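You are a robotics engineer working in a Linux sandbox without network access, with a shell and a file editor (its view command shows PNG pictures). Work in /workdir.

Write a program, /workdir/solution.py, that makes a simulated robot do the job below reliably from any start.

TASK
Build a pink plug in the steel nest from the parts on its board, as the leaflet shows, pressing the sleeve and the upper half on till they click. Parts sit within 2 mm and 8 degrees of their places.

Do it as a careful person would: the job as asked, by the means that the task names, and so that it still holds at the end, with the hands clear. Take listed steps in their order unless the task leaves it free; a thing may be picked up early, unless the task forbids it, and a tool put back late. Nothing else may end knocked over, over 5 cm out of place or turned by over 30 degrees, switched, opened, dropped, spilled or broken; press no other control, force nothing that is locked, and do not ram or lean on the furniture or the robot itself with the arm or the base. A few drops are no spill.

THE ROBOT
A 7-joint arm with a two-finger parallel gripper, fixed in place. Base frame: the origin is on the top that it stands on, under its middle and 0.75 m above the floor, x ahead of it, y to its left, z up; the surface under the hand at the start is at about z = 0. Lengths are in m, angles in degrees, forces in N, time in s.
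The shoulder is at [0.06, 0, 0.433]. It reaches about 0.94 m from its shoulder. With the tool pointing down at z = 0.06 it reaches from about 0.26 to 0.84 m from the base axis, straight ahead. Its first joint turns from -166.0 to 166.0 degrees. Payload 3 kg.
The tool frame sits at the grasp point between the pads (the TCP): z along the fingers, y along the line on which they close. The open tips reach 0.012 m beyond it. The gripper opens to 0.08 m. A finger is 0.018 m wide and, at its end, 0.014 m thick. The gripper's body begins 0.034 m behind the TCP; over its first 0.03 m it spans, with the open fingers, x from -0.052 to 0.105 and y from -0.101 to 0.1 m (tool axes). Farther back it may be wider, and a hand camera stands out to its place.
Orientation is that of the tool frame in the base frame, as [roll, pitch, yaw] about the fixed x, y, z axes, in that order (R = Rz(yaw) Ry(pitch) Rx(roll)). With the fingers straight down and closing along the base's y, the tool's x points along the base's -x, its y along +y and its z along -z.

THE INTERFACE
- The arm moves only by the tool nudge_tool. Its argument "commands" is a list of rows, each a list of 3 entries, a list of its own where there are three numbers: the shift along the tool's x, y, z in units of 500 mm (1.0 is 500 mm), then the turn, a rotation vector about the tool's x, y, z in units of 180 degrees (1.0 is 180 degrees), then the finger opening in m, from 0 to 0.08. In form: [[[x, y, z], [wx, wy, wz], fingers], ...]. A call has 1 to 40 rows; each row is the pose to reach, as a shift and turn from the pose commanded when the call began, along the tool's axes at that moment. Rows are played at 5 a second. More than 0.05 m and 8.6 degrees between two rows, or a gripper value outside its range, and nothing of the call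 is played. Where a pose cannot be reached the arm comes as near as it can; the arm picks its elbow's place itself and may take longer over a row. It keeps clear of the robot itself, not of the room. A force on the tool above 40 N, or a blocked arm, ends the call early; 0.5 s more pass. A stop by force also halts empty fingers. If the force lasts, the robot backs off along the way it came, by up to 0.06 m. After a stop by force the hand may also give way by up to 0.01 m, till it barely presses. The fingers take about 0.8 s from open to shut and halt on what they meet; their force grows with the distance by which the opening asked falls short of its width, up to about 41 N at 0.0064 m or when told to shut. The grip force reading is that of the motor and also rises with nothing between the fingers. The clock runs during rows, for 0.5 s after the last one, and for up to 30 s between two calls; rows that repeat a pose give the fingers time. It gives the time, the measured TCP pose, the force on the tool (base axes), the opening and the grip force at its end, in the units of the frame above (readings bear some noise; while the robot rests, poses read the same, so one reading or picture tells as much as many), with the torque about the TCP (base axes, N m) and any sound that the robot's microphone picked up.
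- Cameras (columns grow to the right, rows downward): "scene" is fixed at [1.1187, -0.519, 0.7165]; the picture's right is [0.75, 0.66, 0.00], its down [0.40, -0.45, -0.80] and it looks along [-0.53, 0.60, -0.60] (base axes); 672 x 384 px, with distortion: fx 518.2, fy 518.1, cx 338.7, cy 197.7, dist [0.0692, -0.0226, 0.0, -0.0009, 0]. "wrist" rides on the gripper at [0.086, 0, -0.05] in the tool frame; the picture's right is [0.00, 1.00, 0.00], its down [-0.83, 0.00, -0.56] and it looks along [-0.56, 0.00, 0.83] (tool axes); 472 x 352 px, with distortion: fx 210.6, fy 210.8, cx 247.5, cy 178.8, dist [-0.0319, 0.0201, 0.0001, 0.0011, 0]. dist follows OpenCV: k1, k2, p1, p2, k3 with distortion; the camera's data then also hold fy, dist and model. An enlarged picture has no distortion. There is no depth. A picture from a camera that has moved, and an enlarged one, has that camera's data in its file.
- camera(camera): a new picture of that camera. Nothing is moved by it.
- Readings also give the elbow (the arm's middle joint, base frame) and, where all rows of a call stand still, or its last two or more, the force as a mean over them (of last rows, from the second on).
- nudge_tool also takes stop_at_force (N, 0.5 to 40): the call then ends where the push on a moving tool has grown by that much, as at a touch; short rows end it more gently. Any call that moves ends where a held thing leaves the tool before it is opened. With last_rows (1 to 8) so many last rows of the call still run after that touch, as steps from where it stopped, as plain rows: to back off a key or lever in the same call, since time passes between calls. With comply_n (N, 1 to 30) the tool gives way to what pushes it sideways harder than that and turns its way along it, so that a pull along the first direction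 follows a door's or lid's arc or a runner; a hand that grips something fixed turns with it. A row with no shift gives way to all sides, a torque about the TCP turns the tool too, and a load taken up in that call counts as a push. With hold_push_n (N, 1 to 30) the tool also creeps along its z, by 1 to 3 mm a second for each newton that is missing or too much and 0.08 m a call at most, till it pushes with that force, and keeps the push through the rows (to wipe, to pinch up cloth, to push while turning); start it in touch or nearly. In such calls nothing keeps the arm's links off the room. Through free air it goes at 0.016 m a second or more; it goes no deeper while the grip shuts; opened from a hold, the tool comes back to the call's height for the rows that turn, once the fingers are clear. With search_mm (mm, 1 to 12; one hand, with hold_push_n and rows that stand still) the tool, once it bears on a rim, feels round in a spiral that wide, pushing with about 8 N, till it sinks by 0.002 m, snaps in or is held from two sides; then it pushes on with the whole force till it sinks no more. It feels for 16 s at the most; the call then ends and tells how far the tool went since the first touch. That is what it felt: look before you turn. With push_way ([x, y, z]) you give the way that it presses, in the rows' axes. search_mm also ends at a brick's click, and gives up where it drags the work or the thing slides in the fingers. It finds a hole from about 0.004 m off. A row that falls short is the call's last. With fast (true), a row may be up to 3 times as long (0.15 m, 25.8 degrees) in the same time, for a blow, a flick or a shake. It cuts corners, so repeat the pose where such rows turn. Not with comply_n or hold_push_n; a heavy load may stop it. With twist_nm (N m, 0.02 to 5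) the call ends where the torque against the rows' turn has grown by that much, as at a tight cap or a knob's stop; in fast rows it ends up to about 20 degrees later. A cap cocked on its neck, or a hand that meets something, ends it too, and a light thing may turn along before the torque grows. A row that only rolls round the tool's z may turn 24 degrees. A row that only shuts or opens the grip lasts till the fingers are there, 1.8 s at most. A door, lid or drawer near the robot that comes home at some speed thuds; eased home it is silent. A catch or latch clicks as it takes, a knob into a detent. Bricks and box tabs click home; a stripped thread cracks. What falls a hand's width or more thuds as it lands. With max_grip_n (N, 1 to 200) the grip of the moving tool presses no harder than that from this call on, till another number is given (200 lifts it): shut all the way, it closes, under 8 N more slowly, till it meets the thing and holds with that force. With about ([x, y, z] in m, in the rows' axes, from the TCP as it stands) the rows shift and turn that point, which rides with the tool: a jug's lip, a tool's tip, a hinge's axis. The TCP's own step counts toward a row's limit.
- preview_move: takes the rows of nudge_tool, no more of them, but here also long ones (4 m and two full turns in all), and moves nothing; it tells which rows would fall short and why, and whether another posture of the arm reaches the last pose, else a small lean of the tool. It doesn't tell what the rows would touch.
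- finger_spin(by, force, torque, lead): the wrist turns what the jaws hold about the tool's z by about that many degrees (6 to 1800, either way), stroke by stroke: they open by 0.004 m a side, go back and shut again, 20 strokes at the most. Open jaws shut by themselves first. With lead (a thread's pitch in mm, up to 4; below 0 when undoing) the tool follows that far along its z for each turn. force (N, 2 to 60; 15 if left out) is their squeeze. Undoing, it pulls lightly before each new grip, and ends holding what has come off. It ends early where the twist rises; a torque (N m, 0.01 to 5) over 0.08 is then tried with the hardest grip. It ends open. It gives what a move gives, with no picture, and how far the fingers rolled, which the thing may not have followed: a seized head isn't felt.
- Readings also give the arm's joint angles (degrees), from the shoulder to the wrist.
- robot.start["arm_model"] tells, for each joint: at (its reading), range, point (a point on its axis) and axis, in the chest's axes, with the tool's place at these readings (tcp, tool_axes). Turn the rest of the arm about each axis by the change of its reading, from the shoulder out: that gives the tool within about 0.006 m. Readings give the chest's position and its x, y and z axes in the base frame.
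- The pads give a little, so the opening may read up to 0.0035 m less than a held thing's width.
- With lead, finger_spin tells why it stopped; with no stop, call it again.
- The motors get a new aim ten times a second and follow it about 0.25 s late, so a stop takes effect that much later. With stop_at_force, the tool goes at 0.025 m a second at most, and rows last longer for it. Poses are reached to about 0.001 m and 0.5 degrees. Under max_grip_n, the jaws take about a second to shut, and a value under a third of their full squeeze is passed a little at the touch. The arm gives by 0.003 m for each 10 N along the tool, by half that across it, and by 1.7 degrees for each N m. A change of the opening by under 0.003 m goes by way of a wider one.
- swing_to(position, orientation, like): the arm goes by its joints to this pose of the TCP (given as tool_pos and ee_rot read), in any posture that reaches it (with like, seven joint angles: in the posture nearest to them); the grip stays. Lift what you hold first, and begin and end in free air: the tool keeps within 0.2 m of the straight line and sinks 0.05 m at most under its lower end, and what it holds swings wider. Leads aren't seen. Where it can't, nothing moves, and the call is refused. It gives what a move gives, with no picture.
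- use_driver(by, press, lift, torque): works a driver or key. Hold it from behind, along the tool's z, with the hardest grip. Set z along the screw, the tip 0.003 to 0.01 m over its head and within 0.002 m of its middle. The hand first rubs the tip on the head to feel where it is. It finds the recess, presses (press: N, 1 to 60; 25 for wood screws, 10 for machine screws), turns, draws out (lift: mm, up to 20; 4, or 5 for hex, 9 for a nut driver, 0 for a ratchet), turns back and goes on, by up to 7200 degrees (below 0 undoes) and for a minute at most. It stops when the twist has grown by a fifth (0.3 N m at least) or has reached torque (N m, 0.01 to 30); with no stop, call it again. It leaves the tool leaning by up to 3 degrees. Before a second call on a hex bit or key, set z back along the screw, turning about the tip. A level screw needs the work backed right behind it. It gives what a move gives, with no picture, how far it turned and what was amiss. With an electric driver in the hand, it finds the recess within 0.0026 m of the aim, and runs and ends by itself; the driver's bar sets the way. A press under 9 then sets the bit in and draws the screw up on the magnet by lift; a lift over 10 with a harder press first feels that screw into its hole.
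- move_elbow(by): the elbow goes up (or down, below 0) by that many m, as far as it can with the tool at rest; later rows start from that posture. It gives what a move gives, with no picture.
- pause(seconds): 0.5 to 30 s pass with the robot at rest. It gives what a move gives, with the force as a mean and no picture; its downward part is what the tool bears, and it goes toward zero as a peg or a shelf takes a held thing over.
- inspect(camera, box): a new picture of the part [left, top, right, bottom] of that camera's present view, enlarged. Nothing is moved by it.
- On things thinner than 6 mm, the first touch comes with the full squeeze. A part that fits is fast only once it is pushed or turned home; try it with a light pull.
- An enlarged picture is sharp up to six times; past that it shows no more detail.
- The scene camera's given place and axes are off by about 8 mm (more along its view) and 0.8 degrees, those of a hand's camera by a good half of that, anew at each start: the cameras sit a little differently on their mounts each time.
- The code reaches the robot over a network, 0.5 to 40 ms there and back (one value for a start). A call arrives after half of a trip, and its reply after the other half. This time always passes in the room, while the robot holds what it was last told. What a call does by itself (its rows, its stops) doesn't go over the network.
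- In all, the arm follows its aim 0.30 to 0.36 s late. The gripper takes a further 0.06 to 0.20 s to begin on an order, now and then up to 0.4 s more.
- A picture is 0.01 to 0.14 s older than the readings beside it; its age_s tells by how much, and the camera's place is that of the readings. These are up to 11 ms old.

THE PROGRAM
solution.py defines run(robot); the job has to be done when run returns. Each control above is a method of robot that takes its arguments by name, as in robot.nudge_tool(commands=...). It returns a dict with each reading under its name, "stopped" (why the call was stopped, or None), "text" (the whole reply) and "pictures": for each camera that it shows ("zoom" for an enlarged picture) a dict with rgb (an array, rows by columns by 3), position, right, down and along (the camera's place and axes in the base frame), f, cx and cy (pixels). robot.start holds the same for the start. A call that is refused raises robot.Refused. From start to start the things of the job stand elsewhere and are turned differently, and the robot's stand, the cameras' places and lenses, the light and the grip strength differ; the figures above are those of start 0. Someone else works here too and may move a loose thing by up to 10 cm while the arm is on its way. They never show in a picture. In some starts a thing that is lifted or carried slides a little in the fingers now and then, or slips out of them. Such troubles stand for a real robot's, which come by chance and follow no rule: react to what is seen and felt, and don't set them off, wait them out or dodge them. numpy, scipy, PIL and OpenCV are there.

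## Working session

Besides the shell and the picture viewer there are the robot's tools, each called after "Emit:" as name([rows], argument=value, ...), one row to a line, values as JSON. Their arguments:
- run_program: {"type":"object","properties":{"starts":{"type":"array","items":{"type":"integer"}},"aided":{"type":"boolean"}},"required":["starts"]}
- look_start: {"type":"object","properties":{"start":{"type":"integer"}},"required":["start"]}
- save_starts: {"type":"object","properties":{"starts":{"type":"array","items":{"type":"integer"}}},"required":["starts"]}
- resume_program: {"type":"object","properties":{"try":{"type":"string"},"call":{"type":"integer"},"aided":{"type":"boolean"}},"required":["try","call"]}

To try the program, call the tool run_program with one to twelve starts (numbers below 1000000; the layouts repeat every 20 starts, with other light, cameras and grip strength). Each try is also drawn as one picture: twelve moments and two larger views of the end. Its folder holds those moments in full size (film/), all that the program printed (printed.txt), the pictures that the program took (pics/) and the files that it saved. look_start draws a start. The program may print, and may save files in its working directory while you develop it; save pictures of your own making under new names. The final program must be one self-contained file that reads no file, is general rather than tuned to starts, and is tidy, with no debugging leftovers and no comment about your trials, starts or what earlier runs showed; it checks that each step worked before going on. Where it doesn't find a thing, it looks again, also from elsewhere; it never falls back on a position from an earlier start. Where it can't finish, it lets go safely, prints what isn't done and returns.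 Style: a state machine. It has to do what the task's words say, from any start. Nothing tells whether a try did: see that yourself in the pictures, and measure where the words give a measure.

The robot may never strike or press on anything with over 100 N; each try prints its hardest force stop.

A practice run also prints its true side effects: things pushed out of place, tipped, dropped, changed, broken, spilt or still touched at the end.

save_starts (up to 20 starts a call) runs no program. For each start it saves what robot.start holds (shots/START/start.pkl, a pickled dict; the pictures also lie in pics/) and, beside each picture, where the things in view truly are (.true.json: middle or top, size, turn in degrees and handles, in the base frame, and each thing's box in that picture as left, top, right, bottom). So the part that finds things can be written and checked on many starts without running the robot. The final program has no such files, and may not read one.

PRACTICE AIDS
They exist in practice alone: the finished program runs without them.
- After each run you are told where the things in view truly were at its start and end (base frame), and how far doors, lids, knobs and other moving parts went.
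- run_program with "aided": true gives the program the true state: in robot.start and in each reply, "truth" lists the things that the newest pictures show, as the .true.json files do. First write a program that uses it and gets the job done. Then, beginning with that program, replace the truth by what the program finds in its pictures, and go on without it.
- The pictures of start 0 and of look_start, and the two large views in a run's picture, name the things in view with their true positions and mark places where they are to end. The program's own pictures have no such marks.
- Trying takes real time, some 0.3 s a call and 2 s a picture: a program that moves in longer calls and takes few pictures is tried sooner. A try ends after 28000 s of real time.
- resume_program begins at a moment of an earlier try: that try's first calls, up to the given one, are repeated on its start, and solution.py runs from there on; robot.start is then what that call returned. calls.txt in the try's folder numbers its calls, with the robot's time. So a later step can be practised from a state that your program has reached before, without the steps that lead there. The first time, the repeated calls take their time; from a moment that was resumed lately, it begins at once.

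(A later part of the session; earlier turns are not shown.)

Emit:
run_program(starts=[51,71,112,68,87,62,70,91])

```text
start 51: the program ran to its end; ended at 239 s after 242 calls; force stops 0; side effects: none; picture: runs/039_start51/film.png
truly, at the start (base frame, m): lower plug half middle [0.169, -0.178, 0.023], turned -45.0 degrees; terminal pin middle [0.312, -0.333, 0.024], turned -45.0 degrees; terminal pin middle [0.342, -0.362, 0.024], turned -45.0 degrees; cord sleeve middle [0.375, -0.297, 0.024], turned -45.0 degrees; upper plug half middle [0.215, -0.132, 0.023], turned -45.0 degrees; plug leaflet middle [0.592, -0.486, 0.133], turned -49.0 degrees; steel plug nest middle [0.269, -0.24, 0.027], turned -45.0 degrees; plug work board middle [0.269, -0.24, 0.011], turned -45.0 degrees; socket box middle [0.631, -0.135, 0.019], turned -16.0 degrees
truly, at the end (base frame, m): lower plug half middle [0.267, -0.241, 0.035], turned -45.0 degrees; terminal pin middle [0.288, -0.23, 0.038], turned -46.0 degrees; terminal pin middle [0.279, -0.221, 0.038], turned -45.0 degrees; cord sleeve middle [0.247, -0.262, 0.039], turned -45.0 degrees; upper plug half middle [0.267, -0.241, 0.043], turned -45.0 degrees; steel plug nest middle [0.269, -0.24, 0.027], turned -45.0 degrees; plug work board middle [0.269, -0.24, 0.011], turned -45.0 degrees; yellow screwdriver middle [0.459, 0.042, 0.008], turned -41.0 degrees; plug leaflet middle [0.592, -0.486, 0.133], turned -49.0 degrees
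truly, parts that move: carton lock tab turns from 0 (shut) to 120 (open) degrees: 165 at the start, 165 to 165 on the way, 165 at the end

start 71: the program ran to its end; ended at 1456 s after 1570 calls; force stops 0; side effects: none; picture: runs/039_start71/film.png
truly, at the start (base frame, m): lower plug half middle [0.169, -0.178, 0.023], turned -45.0 degrees; terminal pin middle [0.312, -0.333, 0.024], turned -45.0 degrees; terminal pin middle [0.342, -0.362, 0.024], turned -45.0 degrees; cord sleeve middle [0.375, -0.297, 0.024], turned -45.0 degrees; upper plug half middle [0.215, -0.132, 0.023], turned -45.0 degrees; steel plug nest middle [0.269, -0.24, 0.027], turned -45.0 degrees; plug work board middle [0.269, -0.24, 0.011], turned -45.0 degrees; plug leaflet middle [0.592, -0.486, 0.133], turned -49.0 degrees; stripped lead end middle [0.467, -0.033, 0.003], turned -30.0 degrees; socket box middle [0.631, -0.135, 0.019], turned -16.0 degrees; plug pin middle [0.509, -0.034, 0.002], turned -167.0 degrees; plug pin middle [0.505, -0.015, 0.002], turned 36.0 degrees; plug cover middle [0.596, -0.031, 0.004], turned 105.0 degrees
truly, at the end (base frame, m): lower plug half middle [0.268, -0.238, 0.035], turned -44.0 degrees; terminal pin middle [0.283, -0.223, 0.04], turned 10.0 degrees; terminal pin middle [0.281, -0.215, 0.036], turned -40.0 degrees; cord sleeve middle [0.373, -0.296, 0.024], turned -39.0 degrees; upper plug half middle [0.321, -0.292, 0.013], turned -45.0 degrees; steel plug nest middle [0.269, -0.237, 0.027], turned -45.0 degrees; plug work board middle [0.269, -0.238, 0.011], turned -45.0 degrees
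truly, parts that move: red wire root turns from -90 (shut) to 90 (open) degrees: -0 at the start, -0 to -0 on the way, -0 at the end; white wire root turns from -90 (shut) to 90 (open) degrees: -0 at the start, -0 to -0 on the way, -0 at the end; red wire turns from -90 (shut) to 90 (open) degrees: -0 at the start, -0 to -0 on the way, -0 at the end; terminal screw turns from 720 (shut) to 0 (open) degrees: 720 at the start, 720 to 720 on the way, 720 at the end; white wire turns from -90 (shut) to 90 (open) degrees: -0 at the start, -0 to -0 on the way, -0 at the end; narrow carton flap turns from 0 (shut) to 120 (open) degrees: 103 at the start, 103 to 103 on the way, 103 at the end; terminal screw turns from 720 (shut) to 0 (open) degrees: 720 at the start, 720 to 720 on the way, 720 at the end; terminal screw turns from 720 (shut) to 0 (open) degrees: 720 at the start, 720 to 720 on the way, 720 at the end
lower half, calibrate: the nest is not where it was seen
upper half, insert: it does not go in
upper half, insert: it does not go in
sleeve, review: it is no longer in its place
sleeve, insert: it does not go in
second pin, review: it is no longer in its place
second pin, grasp: the hand cannot get at it
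second pin, grasp: the hand cannot get at it
second pin, grasp: the hand cannot get at it
second pin, grasp: the fingers do not hold it
second pin, grasp: the hand cannot get at it
second pin, grasp: the hand cannot get at it
second pin, grasp: the hand cannot get at it
second pin, grasp: the hand cannot get at it
second pin, grasp: the fingers do not hold it
second pin, grasp: the hand cannot get at it
Not in place: second pin, sleeve, upper half

start 112: the program ran to its end; ended at 261 s after 225 calls; force stops 0; side effects: none; picture: runs/039_start112/film.png
truly, at the start (base frame, m): lower plug half middle [0.213, 0.275, 0.023], turned 45.0 degrees; terminal pin middle [0.368, 0.418, 0.024], turned 45.0 degrees; terminal pin middle [0.398, 0.448, 0.024], turned 45.0 degrees; cord sleeve middle [0.333, 0.48, 0.024], turned 45.0 degrees; upper plug half middle [0.167, 0.321, 0.023], turned 45.0 degrees; carton lock tab middle [-0.172, 0.567, 0.053], turned to 165.0 degrees (shut 0.0, open 120.0); yellow screwdriver middle [-0.006, 0.565, 0.008], turned 49.0 degrees; narrow carton flap middle [-0.176, 0.658, 0.115], turned to 103.0 degrees (shut 0.0, open 120.0); carton lid middle [-0.304, 0.585, 0.136], turned to 240.1 degrees (shut 0.0, open 150.0); stripped lead end middle [0.069, 0.573, 0.003], turned 60.0 degrees; plug carton middle [-0.248, 0.575, 0.072], turned 77.0 degrees; red wire middle [0.073, 0.596, 0.003], turned to -0.0 degrees (shut -90.0, open 90.0); plug pin middle [0.051, 0.611, 0.002], turned 126.0 degrees; plug pin middle [0.07, 0.615, 0.002], turned -77.0 degrees; case screw middle [0.097, 0.676, 0.002], turned -175.0 degrees; steel plug nest middle [0.276, 0.375, 0.027], turned 45.0 degrees
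truly, at the end (base frame, m): lower plug half middle [0.278, 0.374, 0.035], turned 45.0 degrees; terminal pin middle [0.266, 0.395, 0.038], turned 45.0 degrees; terminal pin middle [0.257, 0.386, 0.038], turned 44.0 degrees; cord sleeve middle [0.298, 0.354, 0.039], turned 45.0 degrees; upper plug half middle [0.278, 0.374, 0.043], turned 45.0 degrees; steel plug nest middle [0.276, 0.375, 0.027], turned 45.0 degrees; plug work board middle [0.276, 0.375, 0.011], turned 45.0 degrees; stripped lead end middle [0.069, 0.573, 0.003], turned 60.0 degrees; red wire middle [0.073, 0.596, 0.003], turned to -0.0 degrees (shut -90.0, open 90.0); plug pin middle [0.07, 0.615, 0.002], turned -77.0 degrees; plug pin middle [0.051, 0.611, 0.002], turned 126.0 degrees; yellow screwdriver middle [-0.006, 0.565, 0.008], turned 49.0 degrees; case screw middle [0.097, 0.676, 0.002], turned -175.0 degrees; socket box middle [0.171, 0.737, 0.019], turned 73.0 degrees; plug leaflet middle [0.568, 0.651, 0.133], turned 52.0 degrees; plug cover middle [0.067, 0.702, 0.004], turned -165.0 degrees
truly, parts that move: carton lock tab turns from 0 (shut) to 120 (open) degrees: 165 at the start, 165 to 165 on the way, 165 at the end; narrow carton flap turns from 0 (shut) to 120 (open) degrees: 103 at the start, 103 to 103 on the way, 103 at the end; carton lid turns from 0 (shut) to 150 (open) degrees: 240.1 at the start, 240.1 to 240.1 on the way, 240.1 at the end; red wire turns from -90 (shut) to 90 (open) degrees: -0 at the start, -0 to -0 on the way, -0 at the end

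start 68: the program ran to its end; ended at 243 s after 198 calls; force stops 0; side effects: none; picture: runs/039_start68/film.png
truly, at the start (base frame, m): lower plug half middle [0.345, 0.044, 0.023], turned 0.0 degrees; terminal pin middle [0.556, 0.036, 0.024], turned 0.0 degrees; terminal pin middle [0.598, 0.036, 0.024], turned 0.0 degrees; cord sleeve middle [0.575, 0.105, 0.024], turned 0.0 degrees; upper plug half middle [0.345, 0.109, 0.023], turned 0.0 degrees; steel plug nest middle [0.46, 0.07, 0.027], turned 0.0 degrees; plug work board middle [0.46, 0.07, 0.011], turned 0.0 degrees
truly, at the end (base frame, m): lower plug half middle [0.46, 0.069, 0.035], turned 0.0 degrees; terminal pin middle [0.467, 0.092, 0.038], turned 0.0 degrees; terminal pin middle [0.454, 0.091, 0.038], turned -1.0 degrees; cord sleeve middle [0.46, 0.04, 0.039], turned -1.0 degrees; upper plug half middle [0.46, 0.069, 0.043], turned 0.0 degrees; steel plug nest middle [0.46, 0.07, 0.027], turned 0.0 degrees; plug work board middle [0.46, 0.07, 0.011], turned 0.0 degrees; plug pin middle [0.484, 0.386, 0.002], turned -122.0 degrees; plug pin middle [0.468, 0.396, 0.002], turned 81.0 degrees; yellow screwdriver middle [0.395, 0.404, 0.008], turned 4.0 degrees; socket box middle [0.642, 0.4, 0.019], turned 28.0 degrees; plug leaflet middle [0.861, 0.117, 0.133], turned 9.0 degrees; plug cover middle [0.544, 0.449, 0.004], turned 150.0 degrees; pink plug body middle [0.522, 0.472, 0.004], turned -22.0 degrees
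truly, parts that move: wide carton flap turns from 0 (shut) to 120 (open) degrees: 214 at the start, 214 to 214 on the way, 214 at the end

start 87: the program ran to its end; ended at 233 s after 191 calls; force stops 0; side effects: none; picture: runs/039_start87/film.png
truly, at the start (base frame, m): lower plug half middle [0.345, 0.044, 0.023], turned 0.0 degrees; terminal pin middle [0.556, 0.036, 0.024], turned 0.0 degrees; terminal pin middle [0.598, 0.036, 0.024], turned 0.0 degrees; cord sleeve middle [0.575, 0.105, 0.024], turned 0.0 degrees; upper plug half middle [0.345, 0.109, 0.023], turned 0.0 degrees; steel plug nest middle [0.46, 0.07, 0.027], turned 0.0 degrees; plug work board middle [0.46, 0.07, 0.011], turned 0.0 degrees
truly, at the end (base frame, m): lower plug half middle [0.461, 0.069, 0.035], turned 0.0 degrees; terminal pin middle [0.467, 0.091, 0.038], turned 0.0 degrees; terminal pin middle [0.454, 0.091, 0.038], turned 1.0 degrees; cord sleeve middle [0.46, 0.04, 0.039], turned -1.0 degrees; upper plug half middle [0.461, 0.069, 0.043], turned 0.0 degrees; steel plug nest middle [0.46, 0.07, 0.027], turned 0.0 degrees; plug work board middle [0.46, 0.07, 0.011], turned 0.0 degrees; plug pin middle [0.484, 0.386, 0.002], turned -122.0 degrees; plug pin middle [0.468, 0.396, 0.002], turned 81.0 degrees; yellow screwdriver middle [0.395, 0.404, 0.008], turned 4.0 degrees; socket box middle [0.642, 0.4, 0.019], turned 28.0 degrees; plug leaflet middle [0.847, 0.197, 0.133], turned 0.0 degrees; plug cover middle [0.544, 0.449, 0.004], turned 150.0 degrees; pink plug body middle [0.522, 0.472, 0.004], turned -22.0 degrees
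truly, parts that move: carton lock tab turns from 0 (shut) to 120 (open) degrees: 165 at the start, 165 to 165 on the way, 165 at the end; wide carton flap turns from 0 (shut) to 120 (open) degrees: 214 at the start, 214 to 214 on the way, 214 at the end

start 62: the program ran to its end; ended at 590 s after 542 calls; force stops 0; side effects: none; picture: runs/039_start62/film.png
truly, at the start (base frame, m): lower plug half middle [0.295, -0.006, 0.023], turned 0.0 degrees; terminal pin middle [0.506, -0.014, 0.024], turned 0.0 degrees; terminal pin middle [0.548, -0.014, 0.024], turned 0.0 degrees; cord sleeve middle [0.525, 0.055, 0.024], turned 0.0 degrees; upper plug half middle [0.295, 0.059, 0.023], turned 0.0 degrees; steel plug nest middle [0.41, 0.02, 0.027], turned 0.0 degrees; plug work board middle [0.41, 0.02, 0.011], turned 0.0 degrees; plug pin middle [0.434, 0.336, 0.002], turned -122.0 degrees; plug pin middle [0.418, 0.346, 0.002], turned 81.0 degrees; socket box middle [0.592, 0.35, 0.019], turned 28.0 degrees; plug cover middle [0.494, 0.399, 0.004], turned 150.0 degrees; yellow screwdriver middle [0.345, 0.354, 0.008], turned 4.0 degrees; pink plug body middle [0.472, 0.422, 0.004], turned -22.0 degrees
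truly, at the end (base frame, m): lower plug half middle [0.41, 0.018, 0.035], turned 0.0 degrees; terminal pin middle [0.418, 0.035, 0.042], turned -90.0 degrees; terminal pin middle [0.548, -0.006, 0.024], turned -1.0 degrees; cord sleeve middle [0.525, 0.055, 0.024], turned 0.0 degrees; upper plug half middle [0.295, 0.058, 0.023], turned 0.0 degrees; steel plug nest middle [0.41, 0.02, 0.027], turned 0.0 degrees; plug work board middle [0.41, 0.02, 0.011], turned 0.0 degrees; hex nut middle [0.439, 0.296, 0.001], turned 15.0 degrees; yellow screwdriver middle [0.345, 0.354, 0.008], turned 4.0 degrees; socket box middle [0.592, 0.35, 0.019], turned 28.0 degrees; plug leaflet middle [0.804, 0.021, 0.133], turned 1.0 degrees; plug cover middle [0.494, 0.399, 0.004], turned 150.0 degrees; pink plug body middle [0.472, 0.422, 0.004], turned -22.0 degrees
truly, parts that move: carton lock tab turns from 0 (shut) to 120 (open) degrees: 165 at the start, 165 to 165 on the way, 165 at the end; wide carton flap turns from 0 (shut) to 120 (open) degrees: 214 at the start, 214 to 214 on the way, 214 at the end; narrow carton flap turns from 0 (shut) to 120 (open) degrees: 103 at the start, 103 to 103 on the way, 103 at the end; red wire root turns from -90 (shut) to 90 (open) degrees: -0 at the start, -0 to -0 on the way, -0 at the end; white wire root turns from -90 (shut) to 90 (open) degrees: -0 at the start, -0 to -0 on the way, -0 at the end; red wire turns from -90 (shut) to 90 (open) degrees: -0 at the start, -0 to -0 on the way, -0 at the end; white wire turns from -90 (shut) to 90 (open) degrees: -0 at the start, -0 to -0 on the way, -0 at the end; terminal screw turns from 720 (shut) to 0 (open) degrees: 720 at the start, 720 to 720 on the way, 720 at the end
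first pin, carry: stopped in row 7: the held thing left the tool; the commanded pose is now the measured one
first pin, grasp: the hand cannot get at it
first pin, grasp: the fingers do not hold it
first pin, grasp: the hand cannot get at it
first pin, grasp: the hand cannot get at it
first pin, grasp: the hand cannot get at it
first pin, grasp: the hand cannot get at it
first pin, grasp: the hand cannot get at it
first pin, grasp: the hand cannot get at it
first pin, grasp: the hand cannot get at it
first pin, grasp: the hand cannot get at it
Not in place: first pin, second pin, sleeve, upper half

start 70: the program ran to its end; ended at 1442 s after 1380 calls; force stops 0; side effects: none; picture: runs/039_start70/film.png
truly, at the start (base frame, m): lower plug half middle [0.239, -0.178, 0.023], turned -45.0 degrees; terminal pin middle [0.383, -0.333, 0.024], turned -45.0 degrees; terminal pin middle [0.413, -0.362, 0.024], turned -45.0 degrees; cord sleeve middle [0.445, -0.297, 0.024], turned -45.0 degrees; upper plug half middle [0.285, -0.132, 0.023], turned -45.0 degrees; steel plug nest middle [0.34, -0.24, 0.027], turned -45.0 degrees; plug work board middle [0.34, -0.24, 0.011], turned -45.0 degrees; plug leaflet middle [0.703, -0.436, 0.133], turned -42.0 degrees; socket box middle [0.702, -0.135, 0.019], turned -16.0 degrees; plug pin middle [0.58, -0.034, 0.002], turned -167.0 degrees; plug pin middle [0.575, -0.015, 0.002], turned 36.0 degrees
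truly, at the end (base frame, m): lower plug half middle [0.339, -0.241, 0.035], turned -45.0 degrees; terminal pin middle [0.359, -0.23, 0.038], turned -44.0 degrees; terminal pin middle [0.35, -0.221, 0.038], turned -45.0 degrees; cord sleeve middle [0.304, -0.276, 0.021], turned -44.0 degrees; upper plug half middle [0.285, -0.132, 0.023], turned -45.0 degrees; steel plug nest middle [0.339, -0.24, 0.027], turned -45.0 degrees; plug work board middle [0.34, -0.24, 0.011], turned -45.0 degrees; plug pin middle [0.58, -0.034, 0.002], turned -167.0 degrees; plug pin middle [0.575, -0.015, 0.002], turned 36.0 degrees; yellow screwdriver middle [0.53, 0.042, 0.008], turned -41.0 degrees; plug leaflet middle [0.703, -0.436, 0.133], turned -42.0 degrees; socket box middle [0.702, -0.135, 0.019], turned -16.0 degrees; plug cover middle [0.667, -0.031, 0.004], turned 105.0 degrees
truly, parts that move: carton lock tab turns from 0 (shut) to 120 (open) degrees: 165 at the start, 165 to 165 on the way, 165 at the end; wide carton flap turns from 0 (shut) to 120 (open) degrees: 214 at the start, 214 to 214 on the way, 214 at the end; red wire root turns from -90 (shut) to 90 (open) degrees: -0 at the start, -0 to -0 on the way, -0 at the end; white wire root turns from -90 (shut) to 90 (open) degrees: -0 at the start, -0 to -0 on the way, -0 at the end; red wire turns from -90 (shut) to 90 (open) degrees: -0 at the start, -0 to -0 on the way, -0 at the end; white wire turns from -90 (shut) to 90 (open) degrees: -0 at the start, -0 to -0 on the way, -0 at the end; terminal screw turns from 720 (shut) to 0 (open) degrees: 720 at the start, 720 to 720 on the way, 720 at the end; narrow carton flap turns from 0 (shut) to 120 (open) degrees: 103 at the start, 103 to 103 on the way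, 103 at the end
sleeve, check: it does not sit in its place
sleeve, grasp: the hand cannot get at it
sleeve, grasp: the fingers do not hold it
sleeve, search: it is not found
sleeve, search: it is not found
sleeve, search: it is not found
sleeve, grasp: the hand cannot get at it
sleeve, grasp: the fingers do not hold it
sleeve, grasp: the fingers do not hold it
sleeve, grasp: the fingers do not hold it
sleeve, grasp: the fingers do not hold it
Not in place: sleeve, upper half

start 91: the program ran to its end; ended at 232 s after 245 calls; force stops 0; side effects: none; picture: runs/039_start91/film.png
truly, at the start (base frame, m): lower plug half middle [0.169, -0.178, 0.023], turned -45.0 degrees; terminal pin middle [0.312, -0.333, 0.024], turned -45.0 degrees; terminal pin middle [0.342, -0.362, 0.024], turned -45.0 degrees; cord sleeve middle [0.375, -0.297, 0.024], turned -45.0 degrees; upper plug half middle [0.215, -0.132, 0.023], turned -45.0 degrees; steel plug nest middle [0.269, -0.24, 0.027], turned -45.0 degrees; plug work board middle [0.269, -0.24, 0.011], turned -45.0 degrees; plug leaflet middle [0.592, -0.486, 0.133], turned -49.0 degrees
truly, at the end (base frame, m): lower plug half middle [0.268, -0.241, 0.035], turned -45.0 degrees; terminal pin middle [0.288, -0.23, 0.038], turned -45.0 degrees; terminal pin middle [0.28, -0.22, 0.038], turned -45.0 degrees; cord sleeve middle [0.248, -0.261, 0.039], turned -45.0 degrees; upper plug half middle [0.268, -0.241, 0.043], turned -45.0 degrees; steel plug nest middle [0.269, -0.24, 0.027], turned -45.0 degrees; plug work board middle [0.269, -0.24, 0.011], turned -45.0 degrees; yellow screwdriver middle [0.459, 0.042, 0.008], turned -41.0 degrees; plug leaflet middle [0.592, -0.486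, 0.133], turned -49.0 degrees
truly, parts that move: carton lock tab turns from 0 (shut) to 120 (open) degrees: 165 at the start, 165 to 165 on the way, 165 at the end; wide carton flap turns from 0 (shut) to 120 (open) degrees: 214 at the start, 214 to 214 on the way, 214 at the end
second pin, approach: the arm fell short
```

```bash
cd /workdir && awk '/^approach \[sleeve/{f=1} f' runs/039_start70/log.txt | grep -v "preview\|SHORT" | cut -c1-200 | head -75
```

```text
approach [sleeve] call 125 t 145.8 cpu 8
    grasp 0.3 axis [0. 1. 0.] 23.0 direct True open 33.0 [115.   34.2  28.8  -0.   -0.   -0. ]
    see 45 slv [114.74  34.5   14.67   0.01   0.    -0.17] 0.94
grasp [sleeve] call 128 t 148.8 cpu 8
    grasp 0.3 axis [0. 1. 0.] 23.0 direct True open 33.0 [114.74  34.5   28.72   0.01   0.    -0.17]
    see 46 slv [114.65  34.16  14.56   0.02   0.01   0.01] 0.94
    settle 1 [-0.45 -0.16 -0.34]
carry [sleeve] call 138 t 162.2 cpu 8
    held 47 [0.78 0.05 0.86 1.81 6.45 0.96] 0.95 bite -1.38 gap 22.4 vs seat 
    see 48 low [ 0.12 -1.35 21.92  0.    0.01 -0.17] 0.78
align [sleeve] call 142 t 164.6 cpu 9
    held 49 [ 0.04  0.01 -0.04  0.18  0.07 -0.08] 0.97 bite -1.46 gap 22.4 vs seat [0.12 0.34 7.   0.2  0.1  0.07]
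    see 50 low [-0.11 -1.35 21.89  0.    0.01 -0.3 ] 0.71
    settle 7 [ 0.2   0.06 -0.06]
    held 51 [ 0.02  0.01 -0.01  0.1   0.05  0.04] 0.96 bite -1.49 gap 22.4 vs seat [ 0.05  0.39  7.03  0.09 -0.21 -0.13]
    see 52 low [ 0.07 -1.37 21.85  0.    0.01 -0.3 ] 0.68
    settle 4 [ 0.03 -0.2  -0.06]
    held 53 [ 0.02  0.   -0.02 -0.04  0.09 -0.01] 0.94 bite -1.5 gap 22.4 vs seat [-0.1  -0.16  7.15  0.05 -0.12 -0.14]
    see 54 low [-0.02 -1.34 21.85  0.    0.01 -0.28] 0.71
insert [sleeve] call 157 t 182.3 cpu 9
      call 158 186.0 F [1.0, -1.3, 0.8] z 0.0527 gap 0.0224 None stopped in row 16: the force on the tool changed by as much 
      call 159 187.3 F [0.0, 0.08, 2.69] z 0.0526 gap 0.0224 None 
    let go at [ -0.73 -30.48  30.27   0.03  -0.11  -0.39] vs seat [-0.56 -0.34  0.5   0.03 -0.12 -0.11] [0.   0.08 2.69] False
      call 160 188.8 F [0.32, -0.04, 2.52] z 0.0525 gap 0.0287 None 
push_home [sleeve] call 162 t 191.5 cpu 9
      call 166 199.2 F [0.2, -0.4, 0.4] z 0.0579 gap 0.0 None stopped in row 8: the force on the tool changed by as much a
      call 168 201.7 F [-0.42, 0.5, 2.96] z 0.0569 gap 0.0 None 
      call 169 202.9 F [-0.98, 0.89, 5.61] z 0.0569 gap 0.0 None 
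      call 170 204.2 F [-1.58, 1.41, 8.86] z 0.0569 gap 0.0 None 
      call 171 205.5 F [-2.09, 2.21, 11.81] z 0.0568 gap 0.0 None 
      call 172 206.7 F [-2.54, 2.42, 14.72] z 0.0568 gap 0.0 None 
      call 173 208.0 F [-2.86, 3.17, 17.55] z 0.0568 gap 0.0 None 
check [sleeve] call 176 t 212.6 cpu 9
    see 55 low [ 0.48 -2.07 21.78 -0.02 -0.02 -0.19] 0.8
    see 56 slv [  0.11 -33.79  29.68  -0.    -0.01   2.7 ] 0.53
    see 57 low [ 0.79 -2.01 21.79  0.06  0.    0.02] 0.82
    see 58 slv [  1.16 -34.35  29.7    0.04  -0.11   9.2 ] 0.35
    see 59 low [ 0.24 -2.12 21.62  0.02 -0.04  0.06] 0.77
    see 60 slv [ -0.63 -31.09  29.5   -0.01  -0.08  -8.96] 0.41
!! sleeve, check: it does not sit in its place
recover [sleeve] call 183 t 216.6 cpu 10
approach [sleeve] call 185 t 219.6 cpu 10
search [sleeve] call 185 t 219.6 cpu 10
    see 61 nest [ 0.57  0.07 -0.47  0.07  0.13  0.15] 0.72
    examine [  4. -51.   6.] -> [  -2.17  -39.37   25.79 -116.98  122.94   28.3 ] tilt 159 94 0.49
    examine [13. 16.  6.] -> [   2.23   26.36   28.33 -165.31    0.86  -19.66] tilt 161 14 0.38
    examine [-1. 15.  6.] -> [  0.3   25.11  33.25 -61.48  19.25 165.55] tilt 43 160 0.56
    examine [-102.   68.    6.] -> [-91.44  88.46  23.09  -5.02  10.29 178.68] tilt 7 -52 0.25
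    examine [-121.   70.    6.] -> [-123.91   50.6     6.83    3.02   11.43   -1.5 ] tilt 12 22 0.39
grasp [sleeve] call 289 t 323.4 cpu 42
!! sleeve, grasp: the hand cannot get at it
recover [sleeve] call 295 t 323.4 cpu 42
approach [sleeve] call 300 t 328.9 cpu 42
search [sleeve] call 300 t 328.9 cpu 42
    see 62 nest [ 0.59  0.1  -0.32  0.07  0.11  0.14] 0.74
    examine [  3. -55.   6.] -> [  -2.16  -39.51   23.12  113.44 -121.63  -49.83] tilt 146 112 0.52
    examine [13.  9.  6.] -> [  1.03   4.74  36.99 -25.4   46.85 -56.95] tilt 51 123 0.53
    examine [-1.  9.  6.] -> [  -0.48   24.84   34.5  -160.64    0.93   79.4 ] tilt 127 163 0.57
      call 344 380.3 F [0.5, 0.3, -0.4] z 0.1992 gap 0.0802 None stopped in row 9: the arm was blocked (arm near the robot's 
    examine [-102.   69.    6.] -> [-100.54   82.42   28.56  -40.37  -28.28   92.13] tilt 44 -15 0.32
    examine [-121.   70.    6.] -> [-124.18   50.56    7.49   -5.77 -173.17   -2.21] tilt 173 9 0.37
grasp [sleeve] call 406 t 438.1 cpu 74
    grasp 3.5 axis [0. 1. 0.] 23.0 direct True open 33.0 [ -5.27  24.8   47.71   0.3  -19.93  -0.96]
      call 408 442.3 F [0.3, 0.5, 1.2] z 0.1808 gap 0.0326 None stopped in row 4: the arm was blocked (arm near the robot's 
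    see 63 slv [   2.06   24.81   34.39   57.18    1.9  -169.1 ] 0.41
    settle 1 [-0.22  0.01 -0.06]
      call 415 458.5 F [1.46, -1.89, 2.37] z 0.057 gap 0.0 None 
!! sleeve, grasp: the fingers do not hold it
recover [sleeve] call 415 t 458.5 cpu 74
approach [sleeve] call 417 t 461.2 cpu 74
search [sleeve] call 417 t 461.2 cpu 74
    see 64 nest [-0.39  0.29 -0.01  0.03  0.07  0.42] 0.78
    examine [  3. -55.   6.] -> [  2.12 -39.63  25.88  -1.2   -1.11 -88.51] tilt 1 38 0.4
    examine [13.  9.  6.] -> [ -2.55   0.27  34.07  10.88  36.55 -52.27] tilt 37 76 0.46
    examine [-1. 10.  6.] -> [   0.87   -3.14   29.12 -119.35  104.7    41.33] tilt 147 59 0.43
```

```bash
cd /workdir && wc -l src/*.py && cat build.sh && cat src/a_geom.py src/b_models.py
```

```text
   148 src/a_geom.py
   111 src/b_models.py
   287 src/c_fit.py
   153 src/d_arm.py
   202 src/e_plan.py
   517 src/f_job.py
    90 src/old_d_arm.py
    13 src/x_board.py
    49 src/x_drop.py
   189 src/x_exp.py
     2 src/x_off.py
    17 src/x_reach.py
    17 src/x_short.py
    37 src/x_sleeve.py
    18 src/x_slip.py
    30 src/x_small.py
    13 src/x_stuck.py
   181 src/x_under.py
    72 src/z_debug.py
  2146 total
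#!/bin/bash
cd /workdir; out=solution.py; : > $out
for f in "$@"; do cat src/$f.py >> $out; echo >> $out; done
python3 -m py_compile $out
import re
from collections import namedtuple
from dataclasses import dataclass
from itertools import product
from operator import itemgetter

import cv2
import numpy as np
from scipy.spatial import ConvexHull
from scipy.spatial.transform import Rotation

# ---------------------------------------------------------------- poses (mm, degrees)


def pose(xyz=(0, 0, 0), rotvec=(0, 0, 0)):
    T = np.eye(4)
    T[:3, :3] = Rotation.from_rotvec(np.array(rotvec, float), degrees=True).as_matrix()
    T[:3, 3] = xyz
    return T


def flat(x=0.0, y=0.0, z=0.0, yaw=0.0):
    return pose((x, y, z), (0, 0, yaw))


def inv(T):
    return np.linalg.inv(T)


def move(T, points):
    return np.asarray(points, float) @ T[:3, :3].T + T[:3, 3]


def raised(T, height):
    return pose((0, 0, height)) @ T


def turned(T, rotvec, about=(0, 0, 0)):
    """The pose after a turn about the fixed axes, round a point that rides with it."""
    centre = move(T, about)
    return pose(centre, rotvec) @ pose(-centre) @ T


def framed(x, z, origin):
    """The pose with these x and z axes."""
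    T = pose(origin)
    T[:3, :3] = np.c_[x, np.cross(z, x), z]
    return T


def rotvec_of(T):
    return Rotation.from_matrix(T[:3, :3]).as_rotvec(degrees=True)


def angle_of(T):
    return np.linalg.norm(rotvec_of(T))


def alike(T, other, distance, angle):
    step = inv(T) @ other
    return np.linalg.norm(step[:3, 3]) <= distance and angle_of(step) <= angle


def yaw_of(T):
    return np.degrees(np.arctan2(T[1, 0] - T[0, 1], T[0, 0] + T[1, 1]))


def tilt_of(T):
    return np.degrees(np.arccos(np.clip(T[2, 2], -1, 1)))


def unit(v):
    return v / np.maximum(np.linalg.norm(v, axis=-1, keepdims=True), 1e-12)


# ---------------------------------------------------------------- shapes made of convex pieces


class Shape:
    """A union of convex pieces, with points sampled along its outer edges."""

    def __init__(self, pieces, spacing=0.7):
        self.pieces = [np.array(p, float) for p in pieces]
        hulls = [ConvexHull(p) for p in self.pieces]
        planes = [np.unique(h.equations.round(6), axis=0) for h in hulls]
        self.first = np.cumsum([0] + [len(p) for p in planes[:-1]])
        self.planes = np.vstack(planes)
        self.corners = np.vstack(self.pieces)
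        self.middle = (self.corners.min(0) + self.corners.max(0)) / 2
        rows = []
        for hull in hulls:
            for i, near in enumerate(hull.neighbors):
                for k, j in enumerate(near):
                    n1, n2 = hull.equations[i, :3], hull.equations[j, :3]
                    if j > i and n1 @ n2 < 0.9999:
                        a, b = hull.points[np.delete(hull.simplices[i], k)]
                        count = int(round(np.linalg.norm(b - a) / spacing))
                        rows += [np.r_[a + (b - a) * (s + 0.5) / count, unit(b - a), n1, n2]
                                 for s in range(count)]
        p, d, n1, n2 = np.split(np.array(rows), 4, axis=1)
        over1 = unit(n2 - n1 * np.sum(n1 * n2, 1, keepdims=True))
        over2 = unit(n1 - n2 * np.sum(n1 * n2, 1, keepdims=True))
        seam = self.contains(p + 0.1 * over1 - 0.001 * n1) | self.contains(p + 0.1 * over2 - 0.001 * n2)
        self.point, self.along, self.n1, self.n2 = (v[~seam] for v in (p, d, n1, n2))
        self.sharp = np.sum(self.n1 * self.n2, 1) < 0.6

    def distance(self, points):
        """A lower bound of the points' distance from the shape, negative inside it."""
        side = points @ self.planes[:, :3].T + self.planes[:, 3]
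        return np.maximum.reduceat(side, self.first, axis=1).min(1)

    def contains(self, points):
        return self.distance(points) < 0

    def hides(self, eye, points, grow=-0.05):
        """Tells for each point whether the shape lies between it and the eye."""
        start = self.planes[:, :3] @ eye + self.planes[:, 3] - grow
        rate = (points - eye) @ self.planes[:, :3].T
        rate[rate == 0] = 1e-9
        cross = -start / rate
        enter = np.maximum.reduceat(np.where(rate < 0, cross, 0), self.first, axis=1)
        leave = np.minimum.reduceat(np.where(rate > 0, cross, 1), self.first, axis=1)
        return (enter < leave).any(1)

    def edges_seen_from(self, eye):
        """Indices of the edge points on the outline or on a crease."""
        sight = unit(eye - self.point)
        f1, f2 = np.sum(sight * self.n1, 1), np.sum(sight * self.n2, 1)
        index = np.flatnonzero(((f1 > 0) != (f2 > 0)) | (self.sharp & (f1 > 0)))
        return index[~self.hides(eye, self.point[index])]


def box(x0, x1, y0, y1, z0, z1):
    return [(x, y, z) for x in (x0, x1) for y in (y0, y1) for z in (z0, z1)]


def prism(corners, z0, z1):
    return [(x, y, z) for x, y in corners for z in (z0, z1)]


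def ring(radius, count=24):
    angle = np.arange(count) * 2 * np.pi / count
    return radius * np.c_[np.cos(angle), np.sin(angle)]


def mirrored(pieces):
    return [np.array(p) * (s, 1, 1) for p in pieces for s in (1, -1)]

# ---------------------------------------------------------------- the kit and the hand
# Every part has y along the plug, from the cord to the blades, and z up as it lies in the open lower half.

RIM, FLOOR = 7.92, 1.0     # height of a plug half, and of its floor
POCKET_X = 6.32     # the pins lie this far to either side
NEST_FLOOR, POST_TOP = 21.75, 35.5
BOARD_THICK, STAND_HIGH = 9.0, 10.0
TIP = 12.25         # the finger tips reach this far beyond the TCP


def half_pieces():
    """What both plug halves have: floor, walls with blade slots and cord notch, and the screw boss."""
    outer = np.array([(12.3, 21.35), (13.3, 20.9), (13.66, 19.9), (13.66, -3.2), (13.2, -4.8), (10.1, -8.4),
                      (8.76, -11.2), (8.43, -14.15), (9.02, -16.6), (10.35, -19.0), (11.62, -20.25), (11.62, -21.35)])
    inner = np.array([(12.03, 20.12), (12.35, 19.98), (12.43, 19.65), (12.43, -3.03), (12.1, -4.2), (9.05, -7.73),
                      (7.56, -10.86), (7.18, -14.23), (7.87, -17.05), (9.36, -19.74), (9.55, -19.95), (9.7, -20.12)])
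    spans = [slice(i, i + 2) for i in range(len(outer) - 1)]
    walls = [prism([*outer[s], *inner[s]], FLOOR, RIM) for s in spans]
    walls += [prism([(7.26, 21.35), (7.26, 20.12), outer[0], inner[0]], FLOOR, RIM),
              prism([(4.93, -21.35), (4.93, -20.12), outer[-1], inner[-1]], FLOOR, RIM)]
    floor = [[(side * x, y, z) for edge, z in ((outer, FLOOR), (inner, 0)) for x, y in edge[s] for side in (1, -1)]
             for s in spans]
    return mirrored(walls) + floor + [
        box(-5.38, 5.38, 20.12, 21.35, FLOOR, RIM), box(-8, 8, 20.12, 21.35, FLOOR, 4.7),
        box(-6, 6, -21.35, -20.12, FLOOR, 4.55), prism(ring(3.44) + (0, 1.53), FLOOR, RIM),
        prism(ring(1.7, 12) + (0, 1.53), RIM, RIM + 0.02)]


def pocket_pieces():
    """The ribs and the two chamfered pin pockets of the lower half."""
    cheeks = [[(POCKET_X + side * x, y, z) for x, z in ((3.4, FLOOR), (3.4, 3.3), (4.63, 4.67), (4.63, FLOOR))
               for y in (6.42, 16.2)] for side in (1, -1)]
    back = [(POCKET_X + x, y, z) for y, z in ((7.6, FLOOR), (7.6, 3.3), (6.42, 4.67), (6.42, FLOOR)) for x in (-4.63, 4.63)]
    return mirrored(cheeks + [back, box(9.45, 12.5, 16.2, 17.4, FLOOR, 7.04)]) + [
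        box(-0.52, 0.52, -9.6, 20.12, FLOOR, 7.35), box(-3.19, 3.19, 16.2, 17.4, FLOOR, 7.04),
        box(-12.5, 12.5, 16.2, 17.4, FLOOR, 4.72), box(-8.2, 8.2, -10.95, -9.8, FLOOR, 5.2)]


def pin_pieces():
    blade = [(-6.34, 2.62), (-6.34, 9.02), (12.89, 9.02), (14.14, 8.5), (14.66, 7.25), (14.66, 4.39), (14.14, 3.14),
             (12.89, 2.62)]
    screw = (0, -10.25)
    return [box(-2.9, 2.9, -14.3, -6.34, 0, 6.55), [(x, y, z) for x in (-0.63, 0.63) for y, z in blade],
            prism(ring(2.55, 16) + screw, 8.0, 9.0) + prism(ring(1.55, 16) + screw, 9.0, 9.65),
            prism(ring(1.27, 12) + screw, 6.55, 8.0),
            [(x, 10.6 + y, 5.82 + z) for x in (-0.65, 0.65) for y, z in ring(1.3, 10)]]


def sleeve_pieces():
    def lathed(*profile):
        return [(x, y, z) for y, radius in profile for x, z in ring(radius)]
    return [lathed((-11.5, 3.84), (-5.5, 4.88), (5.5, 4.88), (6.4, 4.2)), lathed((6.4, 3.06), (9.8, 3.06)),
            box(-4.43, 4.43, 9.8, 11.5, -4.43, 4.43), lathed((-11.52, 2.75), (-11.5, 2.75))]


def nest_pieces():
    def post(inside, outside):
        return [(inside, NEST_FLOOR), (inside, 31.3), (outside - 0.93 * np.sign(outside), POST_TOP),
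                (outside, POST_TOP), (outside, NEST_FLOOR)]
    posts = [[(x, y, z) for x, z in post(14.26, 18.12) for y in (13.98, 24.25)],
             [(x, y, z) for y, z in post(20.36, 24.25) for x in (9.59, 14.26)],
             [(x, y, z) for x, z in post(12.13, 16.02) for y in (-27.34, -19.05)],
             [(x, y, z) for y, z in post(-23.38, -27.34) for x in (7.61, 12.13)]]
    plate = box(-51.9, 51.9, -41.85, 41.85, 0, 12.3) + box(-50.45, 50.45, -40.4, 40.4, 12.3, 13.77)
    return [plate, box(-19.74, 19.74, -31.74, 27.75, 13.77, NEST_FLOOR), *TAG.pieces] + mirrored(posts)


def board_pieces():
    """The board with the nest's cleats and the parts' stands, in the nest's frame."""
    cleats = [box(x0, x1, side * y0, side * 52, 0, 8.2) for side in (1, -1)
              for x0, x1, y0 in ((52.5, 62, 27), (33, 52.5, 42.5))]
    pins = [box(x - 2.5, x + 2.5, y0, y1, 0, top) for x in (96, 138)
            for y0, y1, top in ((-49.8, -40.3, STAND_HIGH), (-32.2, -24.5, 12.6))]
    cradle = [box(111.3, 118.7, 22.9, 46.6, 0, STAND_HIGH)] + [box(x, x + 1, 27, 38.6, 9, 12.3) for x in (110.2, 118.8)]
    halves = [box(-122.6, -107.3, -41.9, -8.3, 0, STAND_HIGH), box(-125.6, -104.3, 18.3, 61.8, 0, STAND_HIGH)]
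    return [box(-160, 160, -75, 75, -BOARD_THICK, 0)] + mirrored(cleats) + pins + cradle + halves


def finger_pieces():
    """One finger, with its grooved pad's face at y = 0."""
    tip = [(8.8, 7.9), (7.55, 10.95), (4.5, TIP)]
    lower = [(x, 0, z) for x, z in tip + [(8.8, 5.83), (2.13, 5.83), (2.13, TIP)]]
    lower += [(x, 1.46, z) for x, z in tip + [(0, TIP), (0, 3.62), (8.8, 3.62)]]
    upper = [(x, 0, z) for x in (2.13, 8.8) for z in (-5.15, 1.41)] + [(x, 1.46, z) for x in (0, 8.8) for z in (-5.15, 3.62)]
    section = [(side * x, z) for x, z in tip + [(8.8, -5.15)] for side in (1, -1)]
    stem = [(side * x, y + out, z) for x, out, z in ((8.86, 0, -5.15), (10.43, 10.0, -22.6))
            for side in (1, -1) for y in (7.68, 15.34)]
    return mirrored([lower, upper]) + [[(x, y, z) for x, z in section for y in (1.46, 14.34)], stem]


def finger_poses(gap):
    return [flat(0, side * gap / 2, 0, 90 - 90 * side) for side in (1, -1)]


def facing_camera(point):
    """The plane through a point of the tool frame that faces the hand camera."""
    sight = unit(MOUNT[:3, 3] - point)
    return framed(unit(np.cross((0, 1, 0), sight)), sight, point)


TAG = Shape([box(-13.95, 13.95, -41.4, -32.9, 13.77, 13.9)])    # the yellow label on the nest
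LOWER = Shape(half_pieces() + pocket_pieces())
UPPER = Shape(half_pieces() + [prism(ring(2.75, 16) + (0, 1.53), -0.02, 0)])
PIN = Shape(pin_pieces(), 0.5)
SLEEVE = Shape(sleeve_pieces(), 0.5)
NEST = Shape(nest_pieces(), 1.0)
BOARD = Shape(board_pieces(), 2.0)
FINGER = Shape(finger_pieces())
MOUNT = pose((86.2, 0, -50.6), (0, -34.22, 0)) @ flat(yaw=90)    # the hand camera in the tool frame
FLIP = pose(rotvec=(0, 180, 0))
```

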